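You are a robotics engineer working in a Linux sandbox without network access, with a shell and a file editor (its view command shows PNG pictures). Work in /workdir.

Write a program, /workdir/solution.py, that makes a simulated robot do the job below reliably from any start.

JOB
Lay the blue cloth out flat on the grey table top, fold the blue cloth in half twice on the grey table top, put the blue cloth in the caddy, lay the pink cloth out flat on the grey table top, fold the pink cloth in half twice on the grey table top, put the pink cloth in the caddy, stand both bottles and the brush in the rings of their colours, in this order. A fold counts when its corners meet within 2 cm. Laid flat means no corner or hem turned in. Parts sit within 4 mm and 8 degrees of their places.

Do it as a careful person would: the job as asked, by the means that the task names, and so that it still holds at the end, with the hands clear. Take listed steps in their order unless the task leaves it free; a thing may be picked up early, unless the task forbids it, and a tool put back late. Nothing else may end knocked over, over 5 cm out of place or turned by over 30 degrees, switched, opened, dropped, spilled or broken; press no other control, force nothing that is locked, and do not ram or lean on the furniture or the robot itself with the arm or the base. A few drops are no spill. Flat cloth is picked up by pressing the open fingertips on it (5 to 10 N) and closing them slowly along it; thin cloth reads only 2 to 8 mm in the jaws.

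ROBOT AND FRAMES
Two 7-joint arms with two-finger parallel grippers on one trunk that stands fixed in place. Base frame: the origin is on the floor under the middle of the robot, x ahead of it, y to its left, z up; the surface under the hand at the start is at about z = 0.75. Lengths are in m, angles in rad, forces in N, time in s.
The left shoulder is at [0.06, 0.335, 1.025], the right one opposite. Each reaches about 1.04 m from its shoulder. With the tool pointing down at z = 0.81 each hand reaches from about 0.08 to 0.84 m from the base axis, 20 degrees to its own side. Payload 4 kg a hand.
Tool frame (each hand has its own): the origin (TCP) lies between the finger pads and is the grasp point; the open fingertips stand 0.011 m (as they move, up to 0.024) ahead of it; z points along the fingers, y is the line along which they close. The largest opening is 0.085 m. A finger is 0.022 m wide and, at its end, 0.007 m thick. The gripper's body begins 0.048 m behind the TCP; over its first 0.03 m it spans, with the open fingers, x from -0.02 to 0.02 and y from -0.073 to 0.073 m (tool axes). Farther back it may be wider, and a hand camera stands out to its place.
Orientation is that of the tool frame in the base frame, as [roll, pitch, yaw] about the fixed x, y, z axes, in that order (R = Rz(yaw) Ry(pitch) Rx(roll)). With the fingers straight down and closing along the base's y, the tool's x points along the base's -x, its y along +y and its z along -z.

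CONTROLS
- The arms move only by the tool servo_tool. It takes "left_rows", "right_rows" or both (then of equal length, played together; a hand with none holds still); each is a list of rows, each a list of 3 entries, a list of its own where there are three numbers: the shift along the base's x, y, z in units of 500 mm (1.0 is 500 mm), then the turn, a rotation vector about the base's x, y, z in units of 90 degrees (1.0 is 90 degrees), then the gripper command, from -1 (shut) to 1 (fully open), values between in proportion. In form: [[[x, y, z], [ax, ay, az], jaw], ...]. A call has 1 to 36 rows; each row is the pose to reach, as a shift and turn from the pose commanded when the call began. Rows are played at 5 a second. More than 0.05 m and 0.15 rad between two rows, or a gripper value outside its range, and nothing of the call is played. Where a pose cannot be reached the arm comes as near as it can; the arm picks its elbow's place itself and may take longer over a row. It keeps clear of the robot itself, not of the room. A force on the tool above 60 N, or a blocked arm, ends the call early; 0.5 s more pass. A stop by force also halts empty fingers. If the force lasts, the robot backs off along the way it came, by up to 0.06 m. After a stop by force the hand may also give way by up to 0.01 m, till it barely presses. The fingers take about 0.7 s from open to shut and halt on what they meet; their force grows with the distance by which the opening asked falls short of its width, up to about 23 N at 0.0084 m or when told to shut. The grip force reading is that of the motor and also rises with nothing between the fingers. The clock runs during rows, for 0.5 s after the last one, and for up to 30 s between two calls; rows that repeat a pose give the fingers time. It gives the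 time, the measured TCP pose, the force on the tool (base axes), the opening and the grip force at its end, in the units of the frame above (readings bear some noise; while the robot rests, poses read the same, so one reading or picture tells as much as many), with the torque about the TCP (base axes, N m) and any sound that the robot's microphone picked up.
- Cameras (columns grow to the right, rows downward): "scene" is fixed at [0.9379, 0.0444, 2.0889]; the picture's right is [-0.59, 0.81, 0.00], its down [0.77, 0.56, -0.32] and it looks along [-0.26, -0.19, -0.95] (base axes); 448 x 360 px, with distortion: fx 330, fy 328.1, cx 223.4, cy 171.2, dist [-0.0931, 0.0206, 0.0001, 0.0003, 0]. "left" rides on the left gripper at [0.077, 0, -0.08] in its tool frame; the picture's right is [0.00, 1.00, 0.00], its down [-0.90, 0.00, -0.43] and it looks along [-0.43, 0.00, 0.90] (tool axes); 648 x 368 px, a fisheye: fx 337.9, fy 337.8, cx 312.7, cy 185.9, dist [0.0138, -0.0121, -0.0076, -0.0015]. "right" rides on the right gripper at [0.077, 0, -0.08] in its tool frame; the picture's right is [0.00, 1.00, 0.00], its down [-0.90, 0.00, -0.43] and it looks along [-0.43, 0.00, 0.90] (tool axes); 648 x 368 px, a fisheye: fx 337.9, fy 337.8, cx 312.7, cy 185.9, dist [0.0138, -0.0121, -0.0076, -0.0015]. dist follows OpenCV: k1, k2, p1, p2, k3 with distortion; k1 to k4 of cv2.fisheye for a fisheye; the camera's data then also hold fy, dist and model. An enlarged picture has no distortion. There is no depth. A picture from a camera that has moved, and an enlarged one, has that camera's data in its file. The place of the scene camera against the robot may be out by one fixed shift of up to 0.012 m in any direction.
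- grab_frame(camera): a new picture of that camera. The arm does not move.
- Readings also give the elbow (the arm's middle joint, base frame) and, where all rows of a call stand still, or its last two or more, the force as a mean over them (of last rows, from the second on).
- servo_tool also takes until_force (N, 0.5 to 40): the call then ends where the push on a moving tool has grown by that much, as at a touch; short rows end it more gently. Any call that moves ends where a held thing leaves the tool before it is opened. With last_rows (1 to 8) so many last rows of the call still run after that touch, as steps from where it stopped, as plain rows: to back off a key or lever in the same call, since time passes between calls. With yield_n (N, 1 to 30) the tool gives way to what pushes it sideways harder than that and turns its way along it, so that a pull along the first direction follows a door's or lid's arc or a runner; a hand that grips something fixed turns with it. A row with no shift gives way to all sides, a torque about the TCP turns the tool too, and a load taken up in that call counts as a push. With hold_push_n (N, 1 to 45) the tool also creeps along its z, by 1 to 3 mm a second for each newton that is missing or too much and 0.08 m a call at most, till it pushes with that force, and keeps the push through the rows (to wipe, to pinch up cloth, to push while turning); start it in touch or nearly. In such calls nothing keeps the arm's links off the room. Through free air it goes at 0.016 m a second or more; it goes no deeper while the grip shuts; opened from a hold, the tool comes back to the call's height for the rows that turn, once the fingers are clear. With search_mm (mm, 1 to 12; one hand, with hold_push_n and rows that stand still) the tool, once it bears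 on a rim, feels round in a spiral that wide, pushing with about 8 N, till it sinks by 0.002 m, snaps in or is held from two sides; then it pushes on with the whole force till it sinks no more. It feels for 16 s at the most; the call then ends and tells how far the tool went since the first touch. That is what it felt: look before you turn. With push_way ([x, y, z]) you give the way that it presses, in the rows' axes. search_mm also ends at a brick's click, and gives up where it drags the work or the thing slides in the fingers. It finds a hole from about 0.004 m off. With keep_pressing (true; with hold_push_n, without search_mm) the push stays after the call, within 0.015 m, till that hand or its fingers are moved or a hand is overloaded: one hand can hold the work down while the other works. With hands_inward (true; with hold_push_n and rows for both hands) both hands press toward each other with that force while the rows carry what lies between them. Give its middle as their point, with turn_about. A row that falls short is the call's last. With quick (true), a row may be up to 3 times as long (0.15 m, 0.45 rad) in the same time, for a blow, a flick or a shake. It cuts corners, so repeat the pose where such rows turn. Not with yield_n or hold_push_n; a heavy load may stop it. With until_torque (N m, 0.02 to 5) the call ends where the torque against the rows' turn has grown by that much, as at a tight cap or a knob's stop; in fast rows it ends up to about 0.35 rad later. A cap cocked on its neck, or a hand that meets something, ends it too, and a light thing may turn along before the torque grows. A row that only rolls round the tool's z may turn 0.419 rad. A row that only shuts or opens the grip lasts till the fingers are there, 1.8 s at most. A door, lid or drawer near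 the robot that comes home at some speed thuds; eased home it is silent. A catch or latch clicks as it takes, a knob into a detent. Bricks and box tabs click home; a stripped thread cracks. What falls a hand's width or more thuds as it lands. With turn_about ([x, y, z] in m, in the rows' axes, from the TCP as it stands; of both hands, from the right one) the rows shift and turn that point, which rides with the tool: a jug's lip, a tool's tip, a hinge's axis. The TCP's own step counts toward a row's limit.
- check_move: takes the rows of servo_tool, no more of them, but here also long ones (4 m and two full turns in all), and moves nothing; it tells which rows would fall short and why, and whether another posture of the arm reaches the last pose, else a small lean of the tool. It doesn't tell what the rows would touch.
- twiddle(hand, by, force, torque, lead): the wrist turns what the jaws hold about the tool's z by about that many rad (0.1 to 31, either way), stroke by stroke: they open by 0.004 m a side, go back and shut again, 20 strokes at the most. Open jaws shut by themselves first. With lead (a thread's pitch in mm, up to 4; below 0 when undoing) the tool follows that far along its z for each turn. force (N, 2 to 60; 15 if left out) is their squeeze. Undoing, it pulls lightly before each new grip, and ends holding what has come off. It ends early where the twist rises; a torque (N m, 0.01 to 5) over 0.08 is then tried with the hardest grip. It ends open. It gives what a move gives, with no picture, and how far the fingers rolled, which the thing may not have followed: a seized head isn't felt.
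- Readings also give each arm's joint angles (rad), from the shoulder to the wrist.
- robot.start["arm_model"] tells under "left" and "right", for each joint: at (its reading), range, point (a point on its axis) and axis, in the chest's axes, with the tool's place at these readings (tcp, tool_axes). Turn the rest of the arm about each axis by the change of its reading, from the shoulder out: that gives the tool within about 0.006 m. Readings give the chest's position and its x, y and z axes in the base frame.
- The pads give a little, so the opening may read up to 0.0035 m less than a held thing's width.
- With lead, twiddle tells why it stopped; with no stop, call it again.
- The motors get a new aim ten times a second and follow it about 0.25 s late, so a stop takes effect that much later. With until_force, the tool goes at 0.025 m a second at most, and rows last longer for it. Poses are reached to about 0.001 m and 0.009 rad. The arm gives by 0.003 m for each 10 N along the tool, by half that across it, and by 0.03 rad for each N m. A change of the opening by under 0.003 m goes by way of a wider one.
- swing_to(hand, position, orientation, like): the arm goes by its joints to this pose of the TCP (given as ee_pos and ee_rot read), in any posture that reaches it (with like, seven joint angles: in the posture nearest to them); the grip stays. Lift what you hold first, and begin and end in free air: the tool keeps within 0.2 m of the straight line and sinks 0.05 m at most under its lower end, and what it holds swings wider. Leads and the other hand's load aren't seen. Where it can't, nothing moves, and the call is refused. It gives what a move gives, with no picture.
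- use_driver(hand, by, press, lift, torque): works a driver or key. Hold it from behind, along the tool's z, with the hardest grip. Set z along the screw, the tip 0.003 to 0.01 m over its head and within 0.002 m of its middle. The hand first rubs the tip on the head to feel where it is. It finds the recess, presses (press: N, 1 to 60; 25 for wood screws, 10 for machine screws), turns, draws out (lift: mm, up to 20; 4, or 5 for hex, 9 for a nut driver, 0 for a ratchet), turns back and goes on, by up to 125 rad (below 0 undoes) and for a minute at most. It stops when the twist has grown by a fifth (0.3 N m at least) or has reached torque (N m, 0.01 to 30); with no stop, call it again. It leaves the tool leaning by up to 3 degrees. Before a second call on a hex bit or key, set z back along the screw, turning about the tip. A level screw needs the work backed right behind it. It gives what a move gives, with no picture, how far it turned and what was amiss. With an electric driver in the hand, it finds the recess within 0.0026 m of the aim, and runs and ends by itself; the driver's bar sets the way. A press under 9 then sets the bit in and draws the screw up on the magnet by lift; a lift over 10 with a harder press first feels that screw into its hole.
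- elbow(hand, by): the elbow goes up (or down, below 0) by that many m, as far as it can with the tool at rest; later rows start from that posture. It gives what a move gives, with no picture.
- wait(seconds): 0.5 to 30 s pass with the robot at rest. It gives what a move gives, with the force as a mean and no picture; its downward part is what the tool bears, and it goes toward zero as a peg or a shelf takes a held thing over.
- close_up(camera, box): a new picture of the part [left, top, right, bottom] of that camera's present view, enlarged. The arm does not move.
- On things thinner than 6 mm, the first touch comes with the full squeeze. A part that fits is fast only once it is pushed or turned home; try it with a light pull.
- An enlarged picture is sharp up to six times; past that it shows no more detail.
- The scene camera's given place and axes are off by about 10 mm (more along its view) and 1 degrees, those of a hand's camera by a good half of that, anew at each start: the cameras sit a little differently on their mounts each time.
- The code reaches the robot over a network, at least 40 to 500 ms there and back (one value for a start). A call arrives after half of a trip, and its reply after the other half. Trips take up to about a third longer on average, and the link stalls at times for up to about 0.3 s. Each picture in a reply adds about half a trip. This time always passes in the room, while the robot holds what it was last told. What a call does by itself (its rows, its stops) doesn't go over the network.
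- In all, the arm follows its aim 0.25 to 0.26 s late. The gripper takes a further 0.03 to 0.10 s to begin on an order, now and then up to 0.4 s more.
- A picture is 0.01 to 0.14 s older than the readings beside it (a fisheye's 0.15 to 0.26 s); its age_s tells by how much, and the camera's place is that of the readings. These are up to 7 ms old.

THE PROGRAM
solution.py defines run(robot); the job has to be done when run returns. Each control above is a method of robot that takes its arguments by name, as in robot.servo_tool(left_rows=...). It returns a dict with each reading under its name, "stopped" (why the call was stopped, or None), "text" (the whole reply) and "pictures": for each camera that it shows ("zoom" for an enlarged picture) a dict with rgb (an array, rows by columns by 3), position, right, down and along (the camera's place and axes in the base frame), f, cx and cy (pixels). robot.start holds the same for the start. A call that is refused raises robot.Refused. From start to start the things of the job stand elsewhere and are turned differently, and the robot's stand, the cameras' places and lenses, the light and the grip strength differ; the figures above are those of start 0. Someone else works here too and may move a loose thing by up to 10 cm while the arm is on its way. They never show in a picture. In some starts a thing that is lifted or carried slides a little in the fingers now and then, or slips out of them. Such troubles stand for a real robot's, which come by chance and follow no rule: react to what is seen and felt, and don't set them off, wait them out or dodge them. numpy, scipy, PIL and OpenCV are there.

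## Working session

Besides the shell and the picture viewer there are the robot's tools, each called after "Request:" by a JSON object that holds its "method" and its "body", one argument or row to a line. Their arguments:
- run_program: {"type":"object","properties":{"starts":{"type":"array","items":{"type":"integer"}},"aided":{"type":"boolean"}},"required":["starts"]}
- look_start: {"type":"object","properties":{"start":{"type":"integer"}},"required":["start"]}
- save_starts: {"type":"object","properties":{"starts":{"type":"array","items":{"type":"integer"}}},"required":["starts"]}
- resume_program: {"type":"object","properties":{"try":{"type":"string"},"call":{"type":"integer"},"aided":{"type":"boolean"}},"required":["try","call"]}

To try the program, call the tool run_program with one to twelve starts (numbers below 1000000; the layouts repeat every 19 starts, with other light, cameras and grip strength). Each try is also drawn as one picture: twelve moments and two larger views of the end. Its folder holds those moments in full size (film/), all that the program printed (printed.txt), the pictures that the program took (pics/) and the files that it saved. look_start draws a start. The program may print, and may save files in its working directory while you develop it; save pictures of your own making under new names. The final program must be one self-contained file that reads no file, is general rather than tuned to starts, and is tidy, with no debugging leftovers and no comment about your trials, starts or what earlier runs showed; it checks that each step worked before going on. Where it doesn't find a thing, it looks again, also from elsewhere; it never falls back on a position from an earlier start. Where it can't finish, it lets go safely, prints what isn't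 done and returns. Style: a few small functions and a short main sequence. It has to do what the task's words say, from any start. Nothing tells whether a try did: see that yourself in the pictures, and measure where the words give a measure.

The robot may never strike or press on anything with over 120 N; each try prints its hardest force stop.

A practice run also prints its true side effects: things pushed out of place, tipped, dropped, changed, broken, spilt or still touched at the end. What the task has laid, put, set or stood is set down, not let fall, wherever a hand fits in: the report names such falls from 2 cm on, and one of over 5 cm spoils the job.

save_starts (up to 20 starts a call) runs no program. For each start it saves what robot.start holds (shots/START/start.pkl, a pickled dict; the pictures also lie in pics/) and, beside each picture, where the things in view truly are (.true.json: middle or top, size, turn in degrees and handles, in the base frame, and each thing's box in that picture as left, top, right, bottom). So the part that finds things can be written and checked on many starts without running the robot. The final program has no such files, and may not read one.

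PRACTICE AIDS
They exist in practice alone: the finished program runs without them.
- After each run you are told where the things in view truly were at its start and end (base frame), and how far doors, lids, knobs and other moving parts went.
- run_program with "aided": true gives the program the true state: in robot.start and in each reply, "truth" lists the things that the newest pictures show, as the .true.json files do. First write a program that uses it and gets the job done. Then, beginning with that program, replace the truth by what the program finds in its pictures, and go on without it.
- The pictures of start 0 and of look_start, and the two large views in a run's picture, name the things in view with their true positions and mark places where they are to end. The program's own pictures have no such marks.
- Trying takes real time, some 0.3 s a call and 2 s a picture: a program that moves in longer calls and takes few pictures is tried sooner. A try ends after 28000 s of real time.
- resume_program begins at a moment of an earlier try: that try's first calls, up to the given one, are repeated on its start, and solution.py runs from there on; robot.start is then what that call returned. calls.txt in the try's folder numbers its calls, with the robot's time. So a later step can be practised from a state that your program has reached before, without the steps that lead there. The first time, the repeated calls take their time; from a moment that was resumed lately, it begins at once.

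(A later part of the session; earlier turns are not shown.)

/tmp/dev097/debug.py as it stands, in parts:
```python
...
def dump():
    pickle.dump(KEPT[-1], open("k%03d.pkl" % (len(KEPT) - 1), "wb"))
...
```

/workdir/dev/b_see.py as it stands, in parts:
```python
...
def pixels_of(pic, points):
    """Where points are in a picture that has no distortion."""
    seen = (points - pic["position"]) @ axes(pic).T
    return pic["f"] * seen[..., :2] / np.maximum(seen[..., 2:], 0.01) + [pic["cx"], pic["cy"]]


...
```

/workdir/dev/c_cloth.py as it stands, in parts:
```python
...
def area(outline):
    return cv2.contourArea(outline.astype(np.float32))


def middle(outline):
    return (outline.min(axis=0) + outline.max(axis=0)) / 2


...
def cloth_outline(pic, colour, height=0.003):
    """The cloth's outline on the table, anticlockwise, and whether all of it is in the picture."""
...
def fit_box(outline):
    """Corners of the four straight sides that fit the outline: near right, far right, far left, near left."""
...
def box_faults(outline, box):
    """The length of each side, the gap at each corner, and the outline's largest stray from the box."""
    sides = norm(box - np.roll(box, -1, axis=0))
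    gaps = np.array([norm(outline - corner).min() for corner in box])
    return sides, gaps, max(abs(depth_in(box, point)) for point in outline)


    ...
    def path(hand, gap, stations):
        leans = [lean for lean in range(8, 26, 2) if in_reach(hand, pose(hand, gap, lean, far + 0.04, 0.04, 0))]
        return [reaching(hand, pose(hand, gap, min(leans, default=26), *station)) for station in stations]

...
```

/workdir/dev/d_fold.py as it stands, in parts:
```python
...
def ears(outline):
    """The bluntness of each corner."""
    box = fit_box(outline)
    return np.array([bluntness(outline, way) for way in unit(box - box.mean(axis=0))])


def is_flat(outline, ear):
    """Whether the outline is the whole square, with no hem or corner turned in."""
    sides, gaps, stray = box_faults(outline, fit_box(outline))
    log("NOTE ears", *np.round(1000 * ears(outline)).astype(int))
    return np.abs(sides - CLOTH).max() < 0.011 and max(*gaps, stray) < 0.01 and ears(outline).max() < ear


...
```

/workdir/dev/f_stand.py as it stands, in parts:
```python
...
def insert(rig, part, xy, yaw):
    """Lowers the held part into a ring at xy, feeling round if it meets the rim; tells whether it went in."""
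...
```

```bash
cd /workdir && sed -n 1000,1400p solution.py
```

```text
        if fault < leeway:
            return box
    return None


def fold_and_stow(rig, colour, place, front, caddy, along, leeway):
    """One go at laying the cloth flat, folding it twice and putting it in the caddy; tells whether all went well."""
    box = flatten(rig, colour, place, front)
    if box is None:
        return False
    for first, side, y in ((True, NEAR, max(0, place[1] - 0.03)), (False, RIGHT, max(0.025, place[1] - 0.1))):
        box = bring_to_edge(rig, colour, box, side, np.array([front - JUT, y]))
        if box is None or not fold(rig, colour, box, front, first):
            return False
        box = finish_fold(rig, colour, box[FAR].mean(axis=0) - [CLOTH / 4, 0], first, leeway)
        if box is None:
            return False
    caddy = find_caddy(rig, caddy[:2])
    if not take_pack(rig, colour, box, front):
        return False
    stow(rig, caddy, along)
    return not holders(rig) and inspect_fold(rig, colour, on_caddy(caddy, (along, 0)), [3])[1] < leeway + 0.1


# ---------------------------------------------------------------- seeing bottles, brush and rings

# A profile runs from the foot up: height and radius in mm, and whether the piece below is coloured.
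# `grip` is the height at which the fingertips take the part, `ring` the place of its ring on the caddy.
Part = namedtuple("Part", "name colour radius grip ring profile")
PARTS = (Part("polish bottle", "red", 0.015, 0.046, (0.0755, -0.114),
              ((2, 15, 1), (31, 15, 1), (54, 15, 0), (61, 15, 1), (71, 9, 1), (90, 8.5, 1))),
         Part("spray bottle", "teal", 0.019, 0.056, (0.1385, -0.118),
              ((2, 19, 1), (43, 19, 1), (74, 19, 0), (80, 19, 1), (92, 10, 1), (106, 9, 1), (121, 6.5, 0))),
         Part("brush", "yellow", 0.013, 0.046, (0.0185, -0.112),
              ((2, 12.2, 1), (57, 12.2, 1), (58, 13, 0), (68, 13, 0), (96, 16, 0))))
RIM, RING_RIM, FLOOR = 0.04, 0.032, 0.004  # heights on the caddy and its rings
WALL = ((-0.175, -0.093), (0.175, -0.093), (0.175, 0.093), (-0.175, 0.093))  # the corners of the caddy
FIRST_STEPS = np.array([[-0.003, -0.003, -8], [0.006, 0, 0], [0, 0.006, 0], [0, 0, 16]])  # of the search for a spot


def on_caddy(caddy, offset):
    return caddy[:2] + offset[0] * heading(caddy[2]) + offset[1] * heading(caddy[2] + 90)


def ring_profile(part):
    return [(height, 1000 * part.radius + 4, 1) for height in (2, 1000 * RING_RIM)]


def silhouette(pic, profile, foot, axis):
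    """Where in the picture a round thing shows its colour."""
    side = unit(np.cross(axis, X if axis[2] else Z))
    circle = heading(np.arange(0, 360, 15)).T @ [side, np.cross(axis, side)]
    rims = np.array([foot + (height * axis + radius * circle) / 1000 for height, radius, _ in profile])
    image, pixels = np.zeros(pic["rgb"].shape[:2], np.uint8), (16 * pixels_of(pic, rims)).astype(np.int32)
    for i in np.argsort(-norm((rims[1:] + rims[:-1]).mean(axis=1) / 2 - pic["position"])):
        cv2.fillConvexPoly(image, cv2.convexHull(np.vstack(pixels[i:i + 2])), profile[i + 1][2], shift=4)
    return image


def silhouette_at(pic, profile, spot):
    """The silhouette of a thing that stands at (x, y), or lies from there toward an angle."""
    if len(spot) == 2:
        return silhouette(pic, profile, at(spot, 0), Z)
    return silhouette(pic, profile, at(spot, profile[0][1] / 1000), np.r_[heading(spot[2]), 0])


def sightings(pic, colour, profile, lying=False, skip=np.inf):
    """Spots where a thing of that colour and profile may be, each with its fit (1 at best), the best first."""
    mask, found = colour_mask(pic, colour), []
    _, labels, stats, centres = cv2.connectedComponentsWithStats(mask)
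    gain, areas = cv2.GaussianBlur(mask.astype(np.float32), (0, 0), 2), np.r_[0, stats[1:, cv2.CC_STAT_AREA]]
    places = on_plane(pic, np.nan_to_num(centres), RIM / 2)
    likely = (areas > 80) & (norm(places - skip) > 0.025)
    for blob in [i for i in np.argsort(-areas) if likely[i]][:4]:
        neighbours = np.flatnonzero(likely & (norm(places - places[blob]) < 0.7 * profile[-1][0] / 1000))
        for along, angle in itertools.product((0.02, 0.075), range(0, 360, 60) if lying else [0]):
            xy = on_plane(pic, centres[blob], 0.02 if lying else along)[0]
            spot = np.r_[xy - along * heading(angle), angle] if lying else xy
            simplex = spot + FIRST_STEPS[:len(spot) + 1, :len(spot)]
            spot = minimize(lambda s: -cv2.mean(gain, silhouette_at(pic, profile, s))[0], spot, method="Nelder-Mead",
                            options=dict(initial_simplex=simplex, maxfev=30 * len(spot))).x
            covered = labels[silhouette_at(pic, profile, spot) > 0]
            union = np.sum(covered == 0) + areas[np.union1d(covered, neighbours)].sum()
            found.append((np.sum(covered > 0) / (union + 60), spot))
    return sorted(found, key=lambda sighting: -sighting[0])


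def caddy_in(pic):
    """The caddy's middle and turn, by its three empty rings, or None."""
    offsets, fits = np.array([part.ring for part in PARTS]), [(0.008, None)]
    rings = [[xy for fit, xy in sightings(pic, part.colour, ring_profile(part)) if fit > 0.3] for part in PARTS]
    for spots in map(np.array, itertools.product(*rings)):
        turn = bearing(spots[1] - spots[2]) - bearing(offsets[1] - offsets[2])
        centres = np.array([on_caddy(np.r_[xy, turn], -offset) for xy, offset in zip(spots, offsets)])
        fits.append((norm(centres - centres.mean(axis=0)).max(), np.r_[centres.mean(axis=0), turn]))
    return min(fits, key=lambda fit: fit[0])[1]


def ring_in(pic, part):
    return next((xy for fit, xy in sightings(pic, part.colour, ring_profile(part)) if fit > 0.7), None)


def part_in(pic, part, ring):
    """The spot where the part stands or lies, away from its ring, or None."""
    found = [(0.55, None)]
    for lying in (False, True):
        if max(fit for fit, _ in found) < 0.75:
            found += sightings(pic, part.colour, part.profile, lying, ring)
    spot = max(found, key=lambda sighting: sighting[0])[1]
    return toward_bristles(pic, spot) if part.name == "brush" and np.size(spot) == 3 else spot


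def toward_bristles(pic, spot):
    """The spot of the lying brush, with its dark end as the top."""
    ends = np.array([at(spot[:2] + along * heading(spot[2]), 0.015) for along in (0.082, -0.022)])
    top, foot = (cv2.getRectSubPix(pic["rgb"], (9, 9), tuple(pixel)).mean() for pixel in pixels_of(pic, ends))
    return spot if top < foot else np.r_[spot[:2] + 0.06 * heading(spot[2]), spot[2] + 180]


def foot_in(pic, part, foot, most_slip):
    """Where the foot of the held part is, which may have slid or tipped from where it is expected."""
    def fitted(slip):
        def misfit(error):
            axis = unit([*error[2:], part.grip])
            return -gain[silhouette(pic, part.profile, foot + [*error[:2], -slip], axis) > 0].sum()
        steps = dict(initial_simplex=0.003 * np.eye(5, 4), maxfev=200)
        fit = minimize(misfit, np.zeros(4), method="Nelder-Mead", options=steps)
        return -fit.fun * (0.985 if slip else 1), foot + [*fit.x[:2], -slip]

    mask = colour_mask(pic, part.colour.replace("teal", "pale teal"))
    gain = cv2.GaussianBlur(mask - np.float32(0.5), (0, 0), 2)
    gain[int(pixels_of(pic, foot + part.grip * Z)[1]):] = 0
    return max([(400, foot), *map(fitted, np.arange(0, most_slip, 0.007))], key=lambda fit: fit[0])[1]


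def seated_in(pic, part, ring):
    profile = ring_profile(part) + [(height + 1000 * FLOOR, *rest) for height, *rest in part.profile[1:]]
    return any(fit > 0.68 and norm(xy - ring) < 0.012 for fit, xy in sightings(pic, part.colour, profile))


# ---------------------------------------------------------------- standing the parts in their rings

LEAN = 18  # of the hand that holds a part, for a longer reach
CLEAR = 0.135  # a height above every part
SLACK = 0.019  # a part that stops less than this above the floor of its ring is past the rim


def find_caddy(rig, xy):
    """The caddy's middle and turn: found round xy, then measured from above its rings."""
    for pic in outlooks(rig, xy):
        rough = caddy_in(pic)
        caddy = None if rough is None else caddy_in(view(rig, "right", on_caddy(rough, PARTS[0].ring)))
        if caddy is not None:
            rig.caddy_wall = np.array([on_caddy(caddy, corner) for corner in WALL])
            return caddy
    raise Unfinished("the caddy is not to be seen")


def survey(rig, part, caddy):
    """Looks about till the part and its ring are found; gives the caddy and the spots of all parts."""
    spots, ring = {other: on_caddy(caddy, other.ring) for other in PARTS[:PARTS.index(part)]}, None
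    for pic in outlooks(rig, on_caddy(caddy, (0, -0.13))):
        ring = ring_in(pic, part) if ring is None else ring
        if ring is not None:
            caddy = caddy + [*(ring - on_caddy(caddy, part.ring)), 0]
            seen = {other: part_in(pic, other, on_caddy(caddy, other.ring)) for other in PARTS if other not in spots}
            spots.update({other: spot for other, spot in seen.items() if spot is not None})
        if len(spots) == len(PARTS):
            break
    if part not in spots:
        raise Unfinished(f"the {part.name} or its ring is not to be seen")
    return caddy, spots


def holding(xy, height, yaw, opening=0.0, lean=LEAN):
    """The leaning hand, its pads round an upright axis at xy and its fingertips at that height."""
    return make_pose(xy - 0.013 * np.sin(np.radians(lean)) * heading(yaw), height, yaw, -lean * heading(yaw), opening)


def free_yaw(xy, others):
    """The yaw within reach at which the open hand keeps farthest from the other parts."""
    def merit(yaw):
        room = [max(abs((spot[:2] - xy) @ heading(yaw + 90)) - 0.07, abs((spot[:2] - xy) @ heading(yaw) - 0.02) - 0.025)
                for spot in others.values()]
        reached = all(in_reach("right", holding(xy, height, yaw)) for height in (RIM, CLEAR))
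        return reached, min([0.045, *room]), -abs(yaw + 180)
    return max(range(-290, -69, 10), key=merit)


def hurdle(rig, xy, others):
    """The height of the tallest thing on the right hand's way to xy."""
    line = np.linspace(rig.pose["right"][:2], xy, 50)
    passed = [part for part, spot in others.items() if norm(line - spot[:2]).min() < 0.048]
    return max([RIM] + [part.profile[-1][0] / 1000 for part in passed])


def carry(rig, part, xy, yaw, others):
    """Takes the held part to above xy, just high enough to pass over what is in the way."""
    goal = holding(xy, part.grip + rig.slip + hurdle(rig, xy, others) + 0.012, yaw)
    stations = (changed(rig.pose["right"], rise=max(0, goal[2] - rig.pose["right"][2])), goal)
    if holds_part(rig, part):
        rig.move({"right": [reaching("right", pose) for pose in stations]}, speed=0.1)
    return holds_part(rig, part)


def set_down(rig, part, xy, yaw, floor):
    """Lowers the held part at xy; tells how far above that floor it ends."""
    rig.move({"right": [holding(xy, part.grip + rig.slip + RIM + 0.008, yaw)]}, speed=0.06)
    return lower(rig, holding(xy, part.grip + floor - 0.002, yaw))


def glance(rig):
    rig.wait(0.5)
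    return rig.picture("right", WIDE)


def holds_part(rig, part):
    return 0.014 < rig.width("right") < 2 * part.radius + 0.009


def lower(rig, pose):
    """Brings the right hand slowly down to a pose or a touch; tells how far above the pose it ends."""
    rig.move({"right": [pose]}, speed=0.025, until_force=3)
    return rig.measured("right")[0][2] - pose[2]


def grasp(rig, part, pose):
    """Comes down on the part from above and shuts the fingers on it; tells whether they hold it."""
    pose, rig.slip = changed(pose, opening=2 * part.radius + 0.024), 0.0
    if travel(rig, {"right": changed(pose, rise=TABLE + CLEAR - pose[2])}, CLEAR) and lower(rig, pose) < 0.008:
        openings = pose[6] * np.array([0.85, 0.7, 0.55, 0.4, 0, 0])
        rig.move({"right": [changed(rig.pose["right"], opening=opening) for opening in openings]})
    return holds_part(rig, part)


def release(rig, part):
    """Opens the fingers gently and draws them back, along their length if they lean far."""
    pose = changed(rig.pose["right"], opening=2 * part.radius + 0.02)
    back = np.r_[behind(pose, 0.05 * (norm(pose[4:6]) > 40)), pose[3:]]
    stations = [pose, pose, back, reaching("right", changed(back, rise=max(0.01, TABLE + CLEAR - back[2])))]
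    rig.move({"right": [changed(pose, opening=2 * part.radius)] * int(holds_part(rig, part)) + stations}, speed=0.1)


def pick_part(rig, part, xy, yaw, ring):
    """Checks from close by that the part still stands at xy, and takes it."""
    aside = heading(yaw + 90) * np.sign(-outward("right", xy) @ heading(yaw + 90))
    travel(rig, {"right": reaching("right", holding(xy + 0.07 * aside + 0.02 * heading(yaw), CLEAR, yaw))}, CLEAR)
    spot = part_in(glance(rig), part, ring)
    there = spot is not None and len(spot) == 2 and norm(spot - xy) < 0.015
    return there and grasp(rig, part, holding(spot, part.grip, yaw))


def insert(rig, part, xy, yaw):
    """Lowers the held part into a ring at xy, feeling round if it meets the rim; tells whether it went in."""
    short = set_down(rig, part, xy, yaw, FLOOR)
    if short > SLACK and holds_part(rig, part):
        rig.move({"right": [rig.pose["right"]] * 3}, hold_push_n=6, search_mm=5, push_way=[0, 0, -1])
        pose = rig.pose["right"]
        short = lower(rig, changed(pose, rise=TABLE + part.grip + FLOOR - 0.002 - pose[2]))
    rig.slip = max(rig.slip, short)
    return short < SLACK and holds_part(rig, part)


def seat_part(rig, part, caddy, others, most_slip):
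    """Looks at the ring and the held part's foot, and brings them together; gives the ring's place if it went in."""
    yaw = nearest(caddy[2], -180, 180)
    lookouts = [on_caddy(caddy, xy) for xy in np.add(part.ring, ((-0.025, -0.06), (-0.1, -0.06), (0.02, -0.07)))]
    for xy in sorted(lookouts, key=lambda xy: hurdle(rig, xy, others)):
        if not carry(rig, part, xy, yaw, others):
            break
        pic, tip = glance(rig), rig.measured("right")[0]
        ring, foot = ring_in(pic, part), foot_in(pic, part, np.r_[xy, tip[2] - part.grip], most_slip)
        rig.slip = max(0, tip[2] - part.grip - foot[2])
        if rig.slip > SLACK:
            break
        if ring is not None and carry(rig, part, ring + xy - foot[:2], yaw, others):
            rig.wait(0.5)
            amiss = (foot + rig.measured("right")[0] - tip)[:2] - ring
            if insert(rig, part, ring + xy - foot[:2] - amiss, yaw):
                return (foot + rig.measured("right")[0] - tip)[:2]
    return None


def lay_part(rig, part, spot, xy, yaw):
    """Takes a fallen part at its waist, or else near its foot, and lays it at xy; tells whether it still holds it."""
    for shift in (0, -0.035):
        waist = spot[:2] + (part.grip + 0.005 + shift) * heading(spot[2])
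        take = reaching("right", make_pose(waist, 0.007, nearest(spot[2], bearing(outward("right", waist)) - 160)))
        lay = make_pose(xy + shift * heading(yaw), 0.007, yaw, rotated(take[4:6], yaw - take[3]))
        over = [reaching("right", changed(pose, rise=CLEAR)) for pose in (take, lay)]
        if grasp(rig, part, take):
            if rig.move({"right": [*over, changed(lay, rise=0.02)]}, speed=0.1):
                lower(rig, lay)
            break
    return holds_part(rig, part)


def raise_part(rig, part, spot, xy):
    """Lays a fallen part down at xy, takes it again at a slant and swings it upright."""
    yaw = bearing(outward("right", xy)) - 90
    if lay_part(rig, part, spot, xy, yaw):
        slanted, upright = holding(xy, 0.01, yaw, lean=45), holding(xy, part.grip - 0.012, yaw, lean=-45)
        loose = [changed(pose, opening=2 * part.radius + 0.012) for pose in [rig.pose["right"]] * 3 + [slanted]]
        rig.move({"right": [*loose, slanted, slanted, slanted]})
        if rig.move({"right": [changed(slanted, rise=0.04), changed(upright, rise=0.03)]}, speed=0.1):
            lower(rig, upright)
    release(rig, part)


def is_seated(rig, part, ring):
    return any(seated_in(view(rig, "right", ring, 0.34, 90, slant), part, ring) for slant in ((0, 20), (15, 10)))


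def stand_part(rig, part, caddy):
    """Stands a part in its ring; gives the caddy as last seen."""
    for attempt in range(10):
        caddy, others = survey(rig, part, caddy)
        spot = others.pop(part)
        if len(spot) == 3:
            raise_part(rig, part, spot, on_caddy(caddy, (-0.09, 0.24)))
            continue
        yaw = free_yaw(spot, others)
        held = pick_part(rig, part, spot, yaw, on_caddy(caddy, part.ring))
        ring = seat_part(rig, part, caddy, others, SLACK if attempt % 2 else part.grip) if held else None
        if ring is None and carry(rig, part, spot, yaw, others):
            set_down(rig, part, spot, yaw, 0)
        release(rig, part)
        if ring is not None and is_seated(rig, part, ring):
            return caddy
    raise Unfinished(f"the {part.name} is not in its ring")


# ---------------------------------------------------------------- the job

def make_room(rig, colour, place, caddy):
    """Draws a cloth aside, toward the wall, if it lies where the other one is to be folded; tells whether it did."""
    if locate_cloth(rig, colour)[1] > place[1] + 0.3:
        return False
    if pick_cloth(rig, colour) == "left":
        trail(rig, "left", caddy[:2] + [0.25, 0.68], caddy[:2] + [0.09, 0.68])
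    lay_down(rig, place)
    return True


def fetch(rig, colour, place, caddy):
    """Brings a cloth to the place for folding, and sees that it lies there alone."""
    for attempt in range(5):
        crowded = colour == "blue" and make_room(rig, "pink", place, caddy)
        if attempt and not crowded:
            return
        pick_cloth(rig, colour)
        lay_down(rig, place)
    raise Unfinished("the cloths could not be parted")


def put_away(rig, colour, place, front, caddy, along):
    """Fetches a cloth, folds it and puts it in the caddy, beginning again where that goes wrong."""
    for go in range(8):
        fetch(rig, colour, place, caddy)
        for hand in 2 * HANDS:
            if hand not in rig.mount:
                calibrate(rig, hand, middle(see_cloth(rig, colour, place)))
        if fold_and_stow(rig, colour, place, front, caddy, along, 1 + 0.05 * go):
            return
        lay_down(rig, place)
    raise Unfinished(f"the {colour} cloth is not folded in the caddy")


def let_go_safely(rig):
    """Lowers what a hand still holds till it rests, and lets it go."""
    for hand in holders(rig):
        rig.move({hand: [changed(rig.pose[hand], rise=TABLE + 0.01 - rig.pose[hand][2])]}, until_force=3)
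        rig.move({hand: [changed(rig.pose[hand], opening=0.06)] * 3})


def run(robot):
    rig, to_do = Rig(robot), ["blue cloth", "pink cloth", *(part.name for part in PARTS)]
    try:
        caddy = find_caddy(rig, SHOULDER["right"][:2] + [0.55, 0])
        rig.between = max(-0.03, caddy[1] + 0.29)
        front = feel_front(rig)
        place = np.array([max(0.5, front + 0.16), rig.between])
        for colour, along in (("blue", 0.079), ("pink", -0.079)):
            put_away(rig, colour, place, front, caddy, along)
            to_do.pop(0)
        for part in PARTS:
            caddy = stand_part(rig, part, caddy)
            to_do.pop(0)
    except (Unfinished, robot.Refused) as trouble:
        print(f"Stopped: {trouble}. Not done: {', '.join(to_do)}.")
        let_go_safely(rig)
    travel(rig, {})
```

```bash
cd /workdir && ls runs/104_start154/pics | head -12; cat runs/104_start154/pics/$(ls runs/104_start154/pics | grep zoom.json | head -1); ls dev | head -100; nproc
```

```text
000_left.json
000_left.png
000_right.json
000_right.png
000_scene.json
000_scene.png
003_zoom.json
003_zoom.png
007_zoom.json
007_zoom.png
015_scene.json
015_scene.png
{"position": [0.6095, -0.3359, 1.1694], "right": [1.0, -0.0007, -0.0027], "down": [-0.0002, -0.9831, 0.1832], "along": [-0.0028, -0.1832, -0.9831], "f": 495.7, "cx": 323.2, "cy": 425.8, "age_s": 0.178}a_core.py
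all.py
b.sh
b_see.py
bb.sh
brief.py
c_cloth.py
cal.py
cb.py
cb2.py
chk.py
crn.py
d_fold.py
debug.py
e_parts.py
ears.py
f_stand.py
ferr.py
final.py
flats.py
h2.py
held.py
hem.py
k.py
land.py
last.sh
lay.py
m_main.py
mk.sh
mont.py
obl.py
off.py
old
opt.py
ortho.py
parts.sh
pick.py
pm.py
pm2.py
pred.py
ps.py
raw.py
res.py
sheet.py
show.sh
st3.py
stw.py
sub.py
t1.py
t2.py
t3.py
tg.py
undef.py
v.sh
ver.py
ver2.py
ver3.py
ver4.py
wid.py
x.py
x_blue.py
x_fetch.py
x_parts.py
x_rep.py
y.py
z.py
2
```

```bash
cd /workdir && cat > dev/stages.py <<'EOF'
import sys,cv2,glob,os,json,numpy as np
sys.path.insert(0,'/workdir'); import solution as S
r=sys.argv[1]; starts=sys.argv[2:]
def load(f):
    p=json.load(open(f[:-3]+'json')); p={k:(np.array(v) if isinstance(v,list) else v) for k,v in p.items()}
    p['rgb']=cv2.imread(f)[...,::-1].copy(); return p
def ortho(p,c,half,n):
    g=np.linspace(-half,half,n); yy,xx=np.meshgrid(c[1]-g,c[0]-g)
    px=S.pixels_of(p,np.dstack([xx,yy,xx*0+0.753])).astype(np.float32)
    m=cv2.remap(p['rgb'][...,::-1].copy(),px,None,cv2.INTER_AREA); return cv2.convertScaleAbs(m,alpha=min(2,135/m.mean()))
import pickle
for s in starts:
    fs=sorted((int(os.path.basename(f).split('_')[0]),f) for f in glob.glob(f'runs/{r}_start{s}/pics/*zoom.png'))
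    out={}
    P=[(k,load(f)) for k,f in fs]
    for col in ('blue','pink'):
        rec=[]
        for k,p in P:
            o,w=S.cloth_outline(p,col)
            if o is not None and w: rec.append((k,S.area(o)/S.CLOTH**2,o,p))
        full=[x for x in rec if x[1]>0.88]
        lastfull=full[-1][0]
        flat=[x for x in full if S.is_flat(x[2],0.009) and x[1]>0.93]
        # the first picture of the last unbroken run of open pictures that is judged flat
        ks=[x[0] for x in rec]; i=ks.index(lastfull)
        cand=rec[i-1] if rec[i-1][1]>0.88 else rec[i]
        half=[x for x in rec if x[0]>lastfull and 0.4<x[1]<0.6]
        quart=[x for x in rec if x[0]>half[-1][0] and 0.2<x[1]<0.32]
        sides,gaps,stray=S.box_faults(cand[2],S.fit_box(cand[2]))
        print(s,col,cand[0],'area %.3f'%cand[1],'sides',np.round(sides*1000),'gaps',np.round(gaps*1000,1),'stray %.1f'%(stray*1000),'ears',np.round(S.ears(cand[2])*1000,1),flush=True)
        h=half[1] if len(half)>1 else half[0]; q=quart[1]
        out[col]=[(x[0],ortho(x[3],S.middle(x[2]),hh,n)) for x,hh,n in ((cand,.16,320),(h,.16,320),(q,.10,320))]
    pickle.dump(out,open(f'/tmp/stage_{r}_{s}.pkl','wb'))
EOF
(python3 dev/stages.py 104 148 149 153 154 155 156 > /tmp/a.txt 2>&1 &  python3 dev/stages.py 104 157 159 160 163 164 165 > /tmp/b.txt 2>&1; wait); cat /tmp/a.txt /tmp/b.txt
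cat > dev/stages2.py <<'EOF'
import sys,pickle,cv2,numpy as np
r=sys.argv[1]; starts=sys.argv[2:]
for col in ('blue','pink'):
  for j,name in enumerate(('flat','half','quarter')):
    ims=[]
    for s in starts:
        k,m=pickle.load(open(f'/tmp/stage_{r}_{s}.pkl','rb'))[col][j]; cv2.putText(m,f'{s}:{k}',(3,12),0,0.45,(0,255,0),1); ims.append(m)
    ims+=[ims[0]*0]*(-len(ims)%4)
    cv2.imwrite(f'/workdir/pics/{name}_{col}.png',np.vstack([np.hstack(ims[i:i+4]) for i in range(0,len(ims),4)]))
EOF
python3 dev/stages2.py 104 148 149 153 154 155 156 157 159 160 163 164 165
```

```text
148 blue 566 area 1.079 sides [265. 270. 273. 270.] gaps [0.6 1.2 0.8 4.5] stray 3.7 ears [1.6 0.1 2.5 2.8]
148 pink 920 area 1.087 sides [269. 270. 276. 271.] gaps [1.9 3.8 1.4 5. ] stray 3.7 ears [-0.5  3.6  2.2  3.7]
149 blue 146 area 1.026 sides [266. 259. 264. 265.] gaps [3.  1.7 0.2 4.1] stray 4.1 ears [-0.7  2.4  1.3  2.6]
149 pink 338 area 1.011 sides [259. 261. 267. 260.] gaps [2.5 4.9 1.5 7.6] stray 5.9 ears [0.1 2.1 1.4 4.2]
153 blue 186 area 0.921 sides [252. 249. 249. 248.] gaps [0.8 0.5 2.3 3.1] stray 4.2 ears [-2.6  0.5  1.1  2.1]
153 pink 372 area 0.937 sides [252. 248. 252. 254.] gaps [3.3 0.1 1.6 2.1] stray 3.7 ears [0.8 1.1 2.4 1.8]
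154 blue 481 area 1.020 sides [261. 263. 266. 260.] gaps [3.7 1.9 3.4 2.2] stray 2.9 ears [ 4.   3.6  4.8 -0.1]
154 pink 663 area 1.028 sides [268. 265. 263. 259.] gaps [4.  1.  2.5 2. ] stray 4.2 ears [-0.   1.5  1.8  2.6]
155 blue 223 area 1.010 sides [262. 258. 260. 264.] gaps [4.5 1.  1.3 0.7] stray 3.1 ears [ 3.6  0.2  0.9 -0. ]
155 pink 429 area 1.009 sides [264. 262. 261. 258.] gaps [5.6 1.8 0.9 1.6] stray 4.2 ears [2.5 1.6 0.6 0.8]
156 blue 155 area 1.045 sides [271. 261. 261. 270.] gaps [4.  1.2 1.3 0.2] stray 3.8 ears [ 0.5  0.6 -2.2  1.1]
156 pink 561 area 1.056 sides [263. 272. 270. 264.] gaps [2.  1.4 3.9 3.9] stray 3.3 ears [-2.1  3.   0.6  3.5]
157 blue 199 area 1.046 sides [265. 266. 265. 267.] gaps [1.5 2.5 1.6 3.5] stray 2.3 ears [ 1.6  2.2 -0.5  4.3]
157 pink 399 area 1.024 sides [265. 261. 261. 265.] gaps [4.6 0.8 0.7 0.5] stray 5.1 ears [1.4 1.8 0.4 1.3]
159 blue 724 area 1.033 sides [265. 261. 264. 266.] gaps [3.9 1.5 0.3 2. ] stray 2.6 ears [ 3.6  0.2 -1.1  2.6]
159 pink 919 area 1.026 sides [262. 262. 266. 263.] gaps [3.5 3.2 6.2 3.6] stray 4.8 ears [3.4 0.5 2.7 2.6]
160 blue 490 area 1.034 sides [265. 262. 266. 264.] gaps [2.3 1.5 1.2 7.4] stray 5.4 ears [0.7 2.7 0.5 4. ]
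160 pink 689 area 1.047 sides [266. 263. 269. 265.] gaps [4.6 1.3 0.9 3.9] stray 8.8 ears [ 3.2  0.5  0.6 -0.7]
163 blue 686 area 1.036 sides [266. 265. 265. 262.] gaps [1.4 2.2 1.4 1.6] stray 3.8 ears [1.2 3.7 2.7 0.2]
163 pink 878 area 1.039 sides [263. 262. 270. 265.] gaps [1.3 2.4 0.8 2.4] stray 5.0 ears [-0.2  4.3  1.8 -1.5]
164 blue 281 area 1.001 sides [259. 258. 262. 262.] gaps [5.3 1.5 1.7 5.2] stray 5.1 ears [3.2 0.4 1.9 4.3]
164 pink 520 area 1.002 sides [266. 259. 256. 261.] gaps [2.5 4.  3.2 4.2] stray 8.6 ears [ 0.7  3.9 -1.4  1.9]
165 blue 584 area 1.037 sides [264. 267. 266. 262.] gaps [2.9 1.4 0.9 2.9] stray 4.6 ears [ 1.8  3.1  0.8 -0.3]
165 pink 782 area 1.037 sides [266. 263. 264. 264.] gaps [3.7 1.5 2.1 6.2] stray 5.7 ears [ 2.9  2.7 -0.5  5.4]
```

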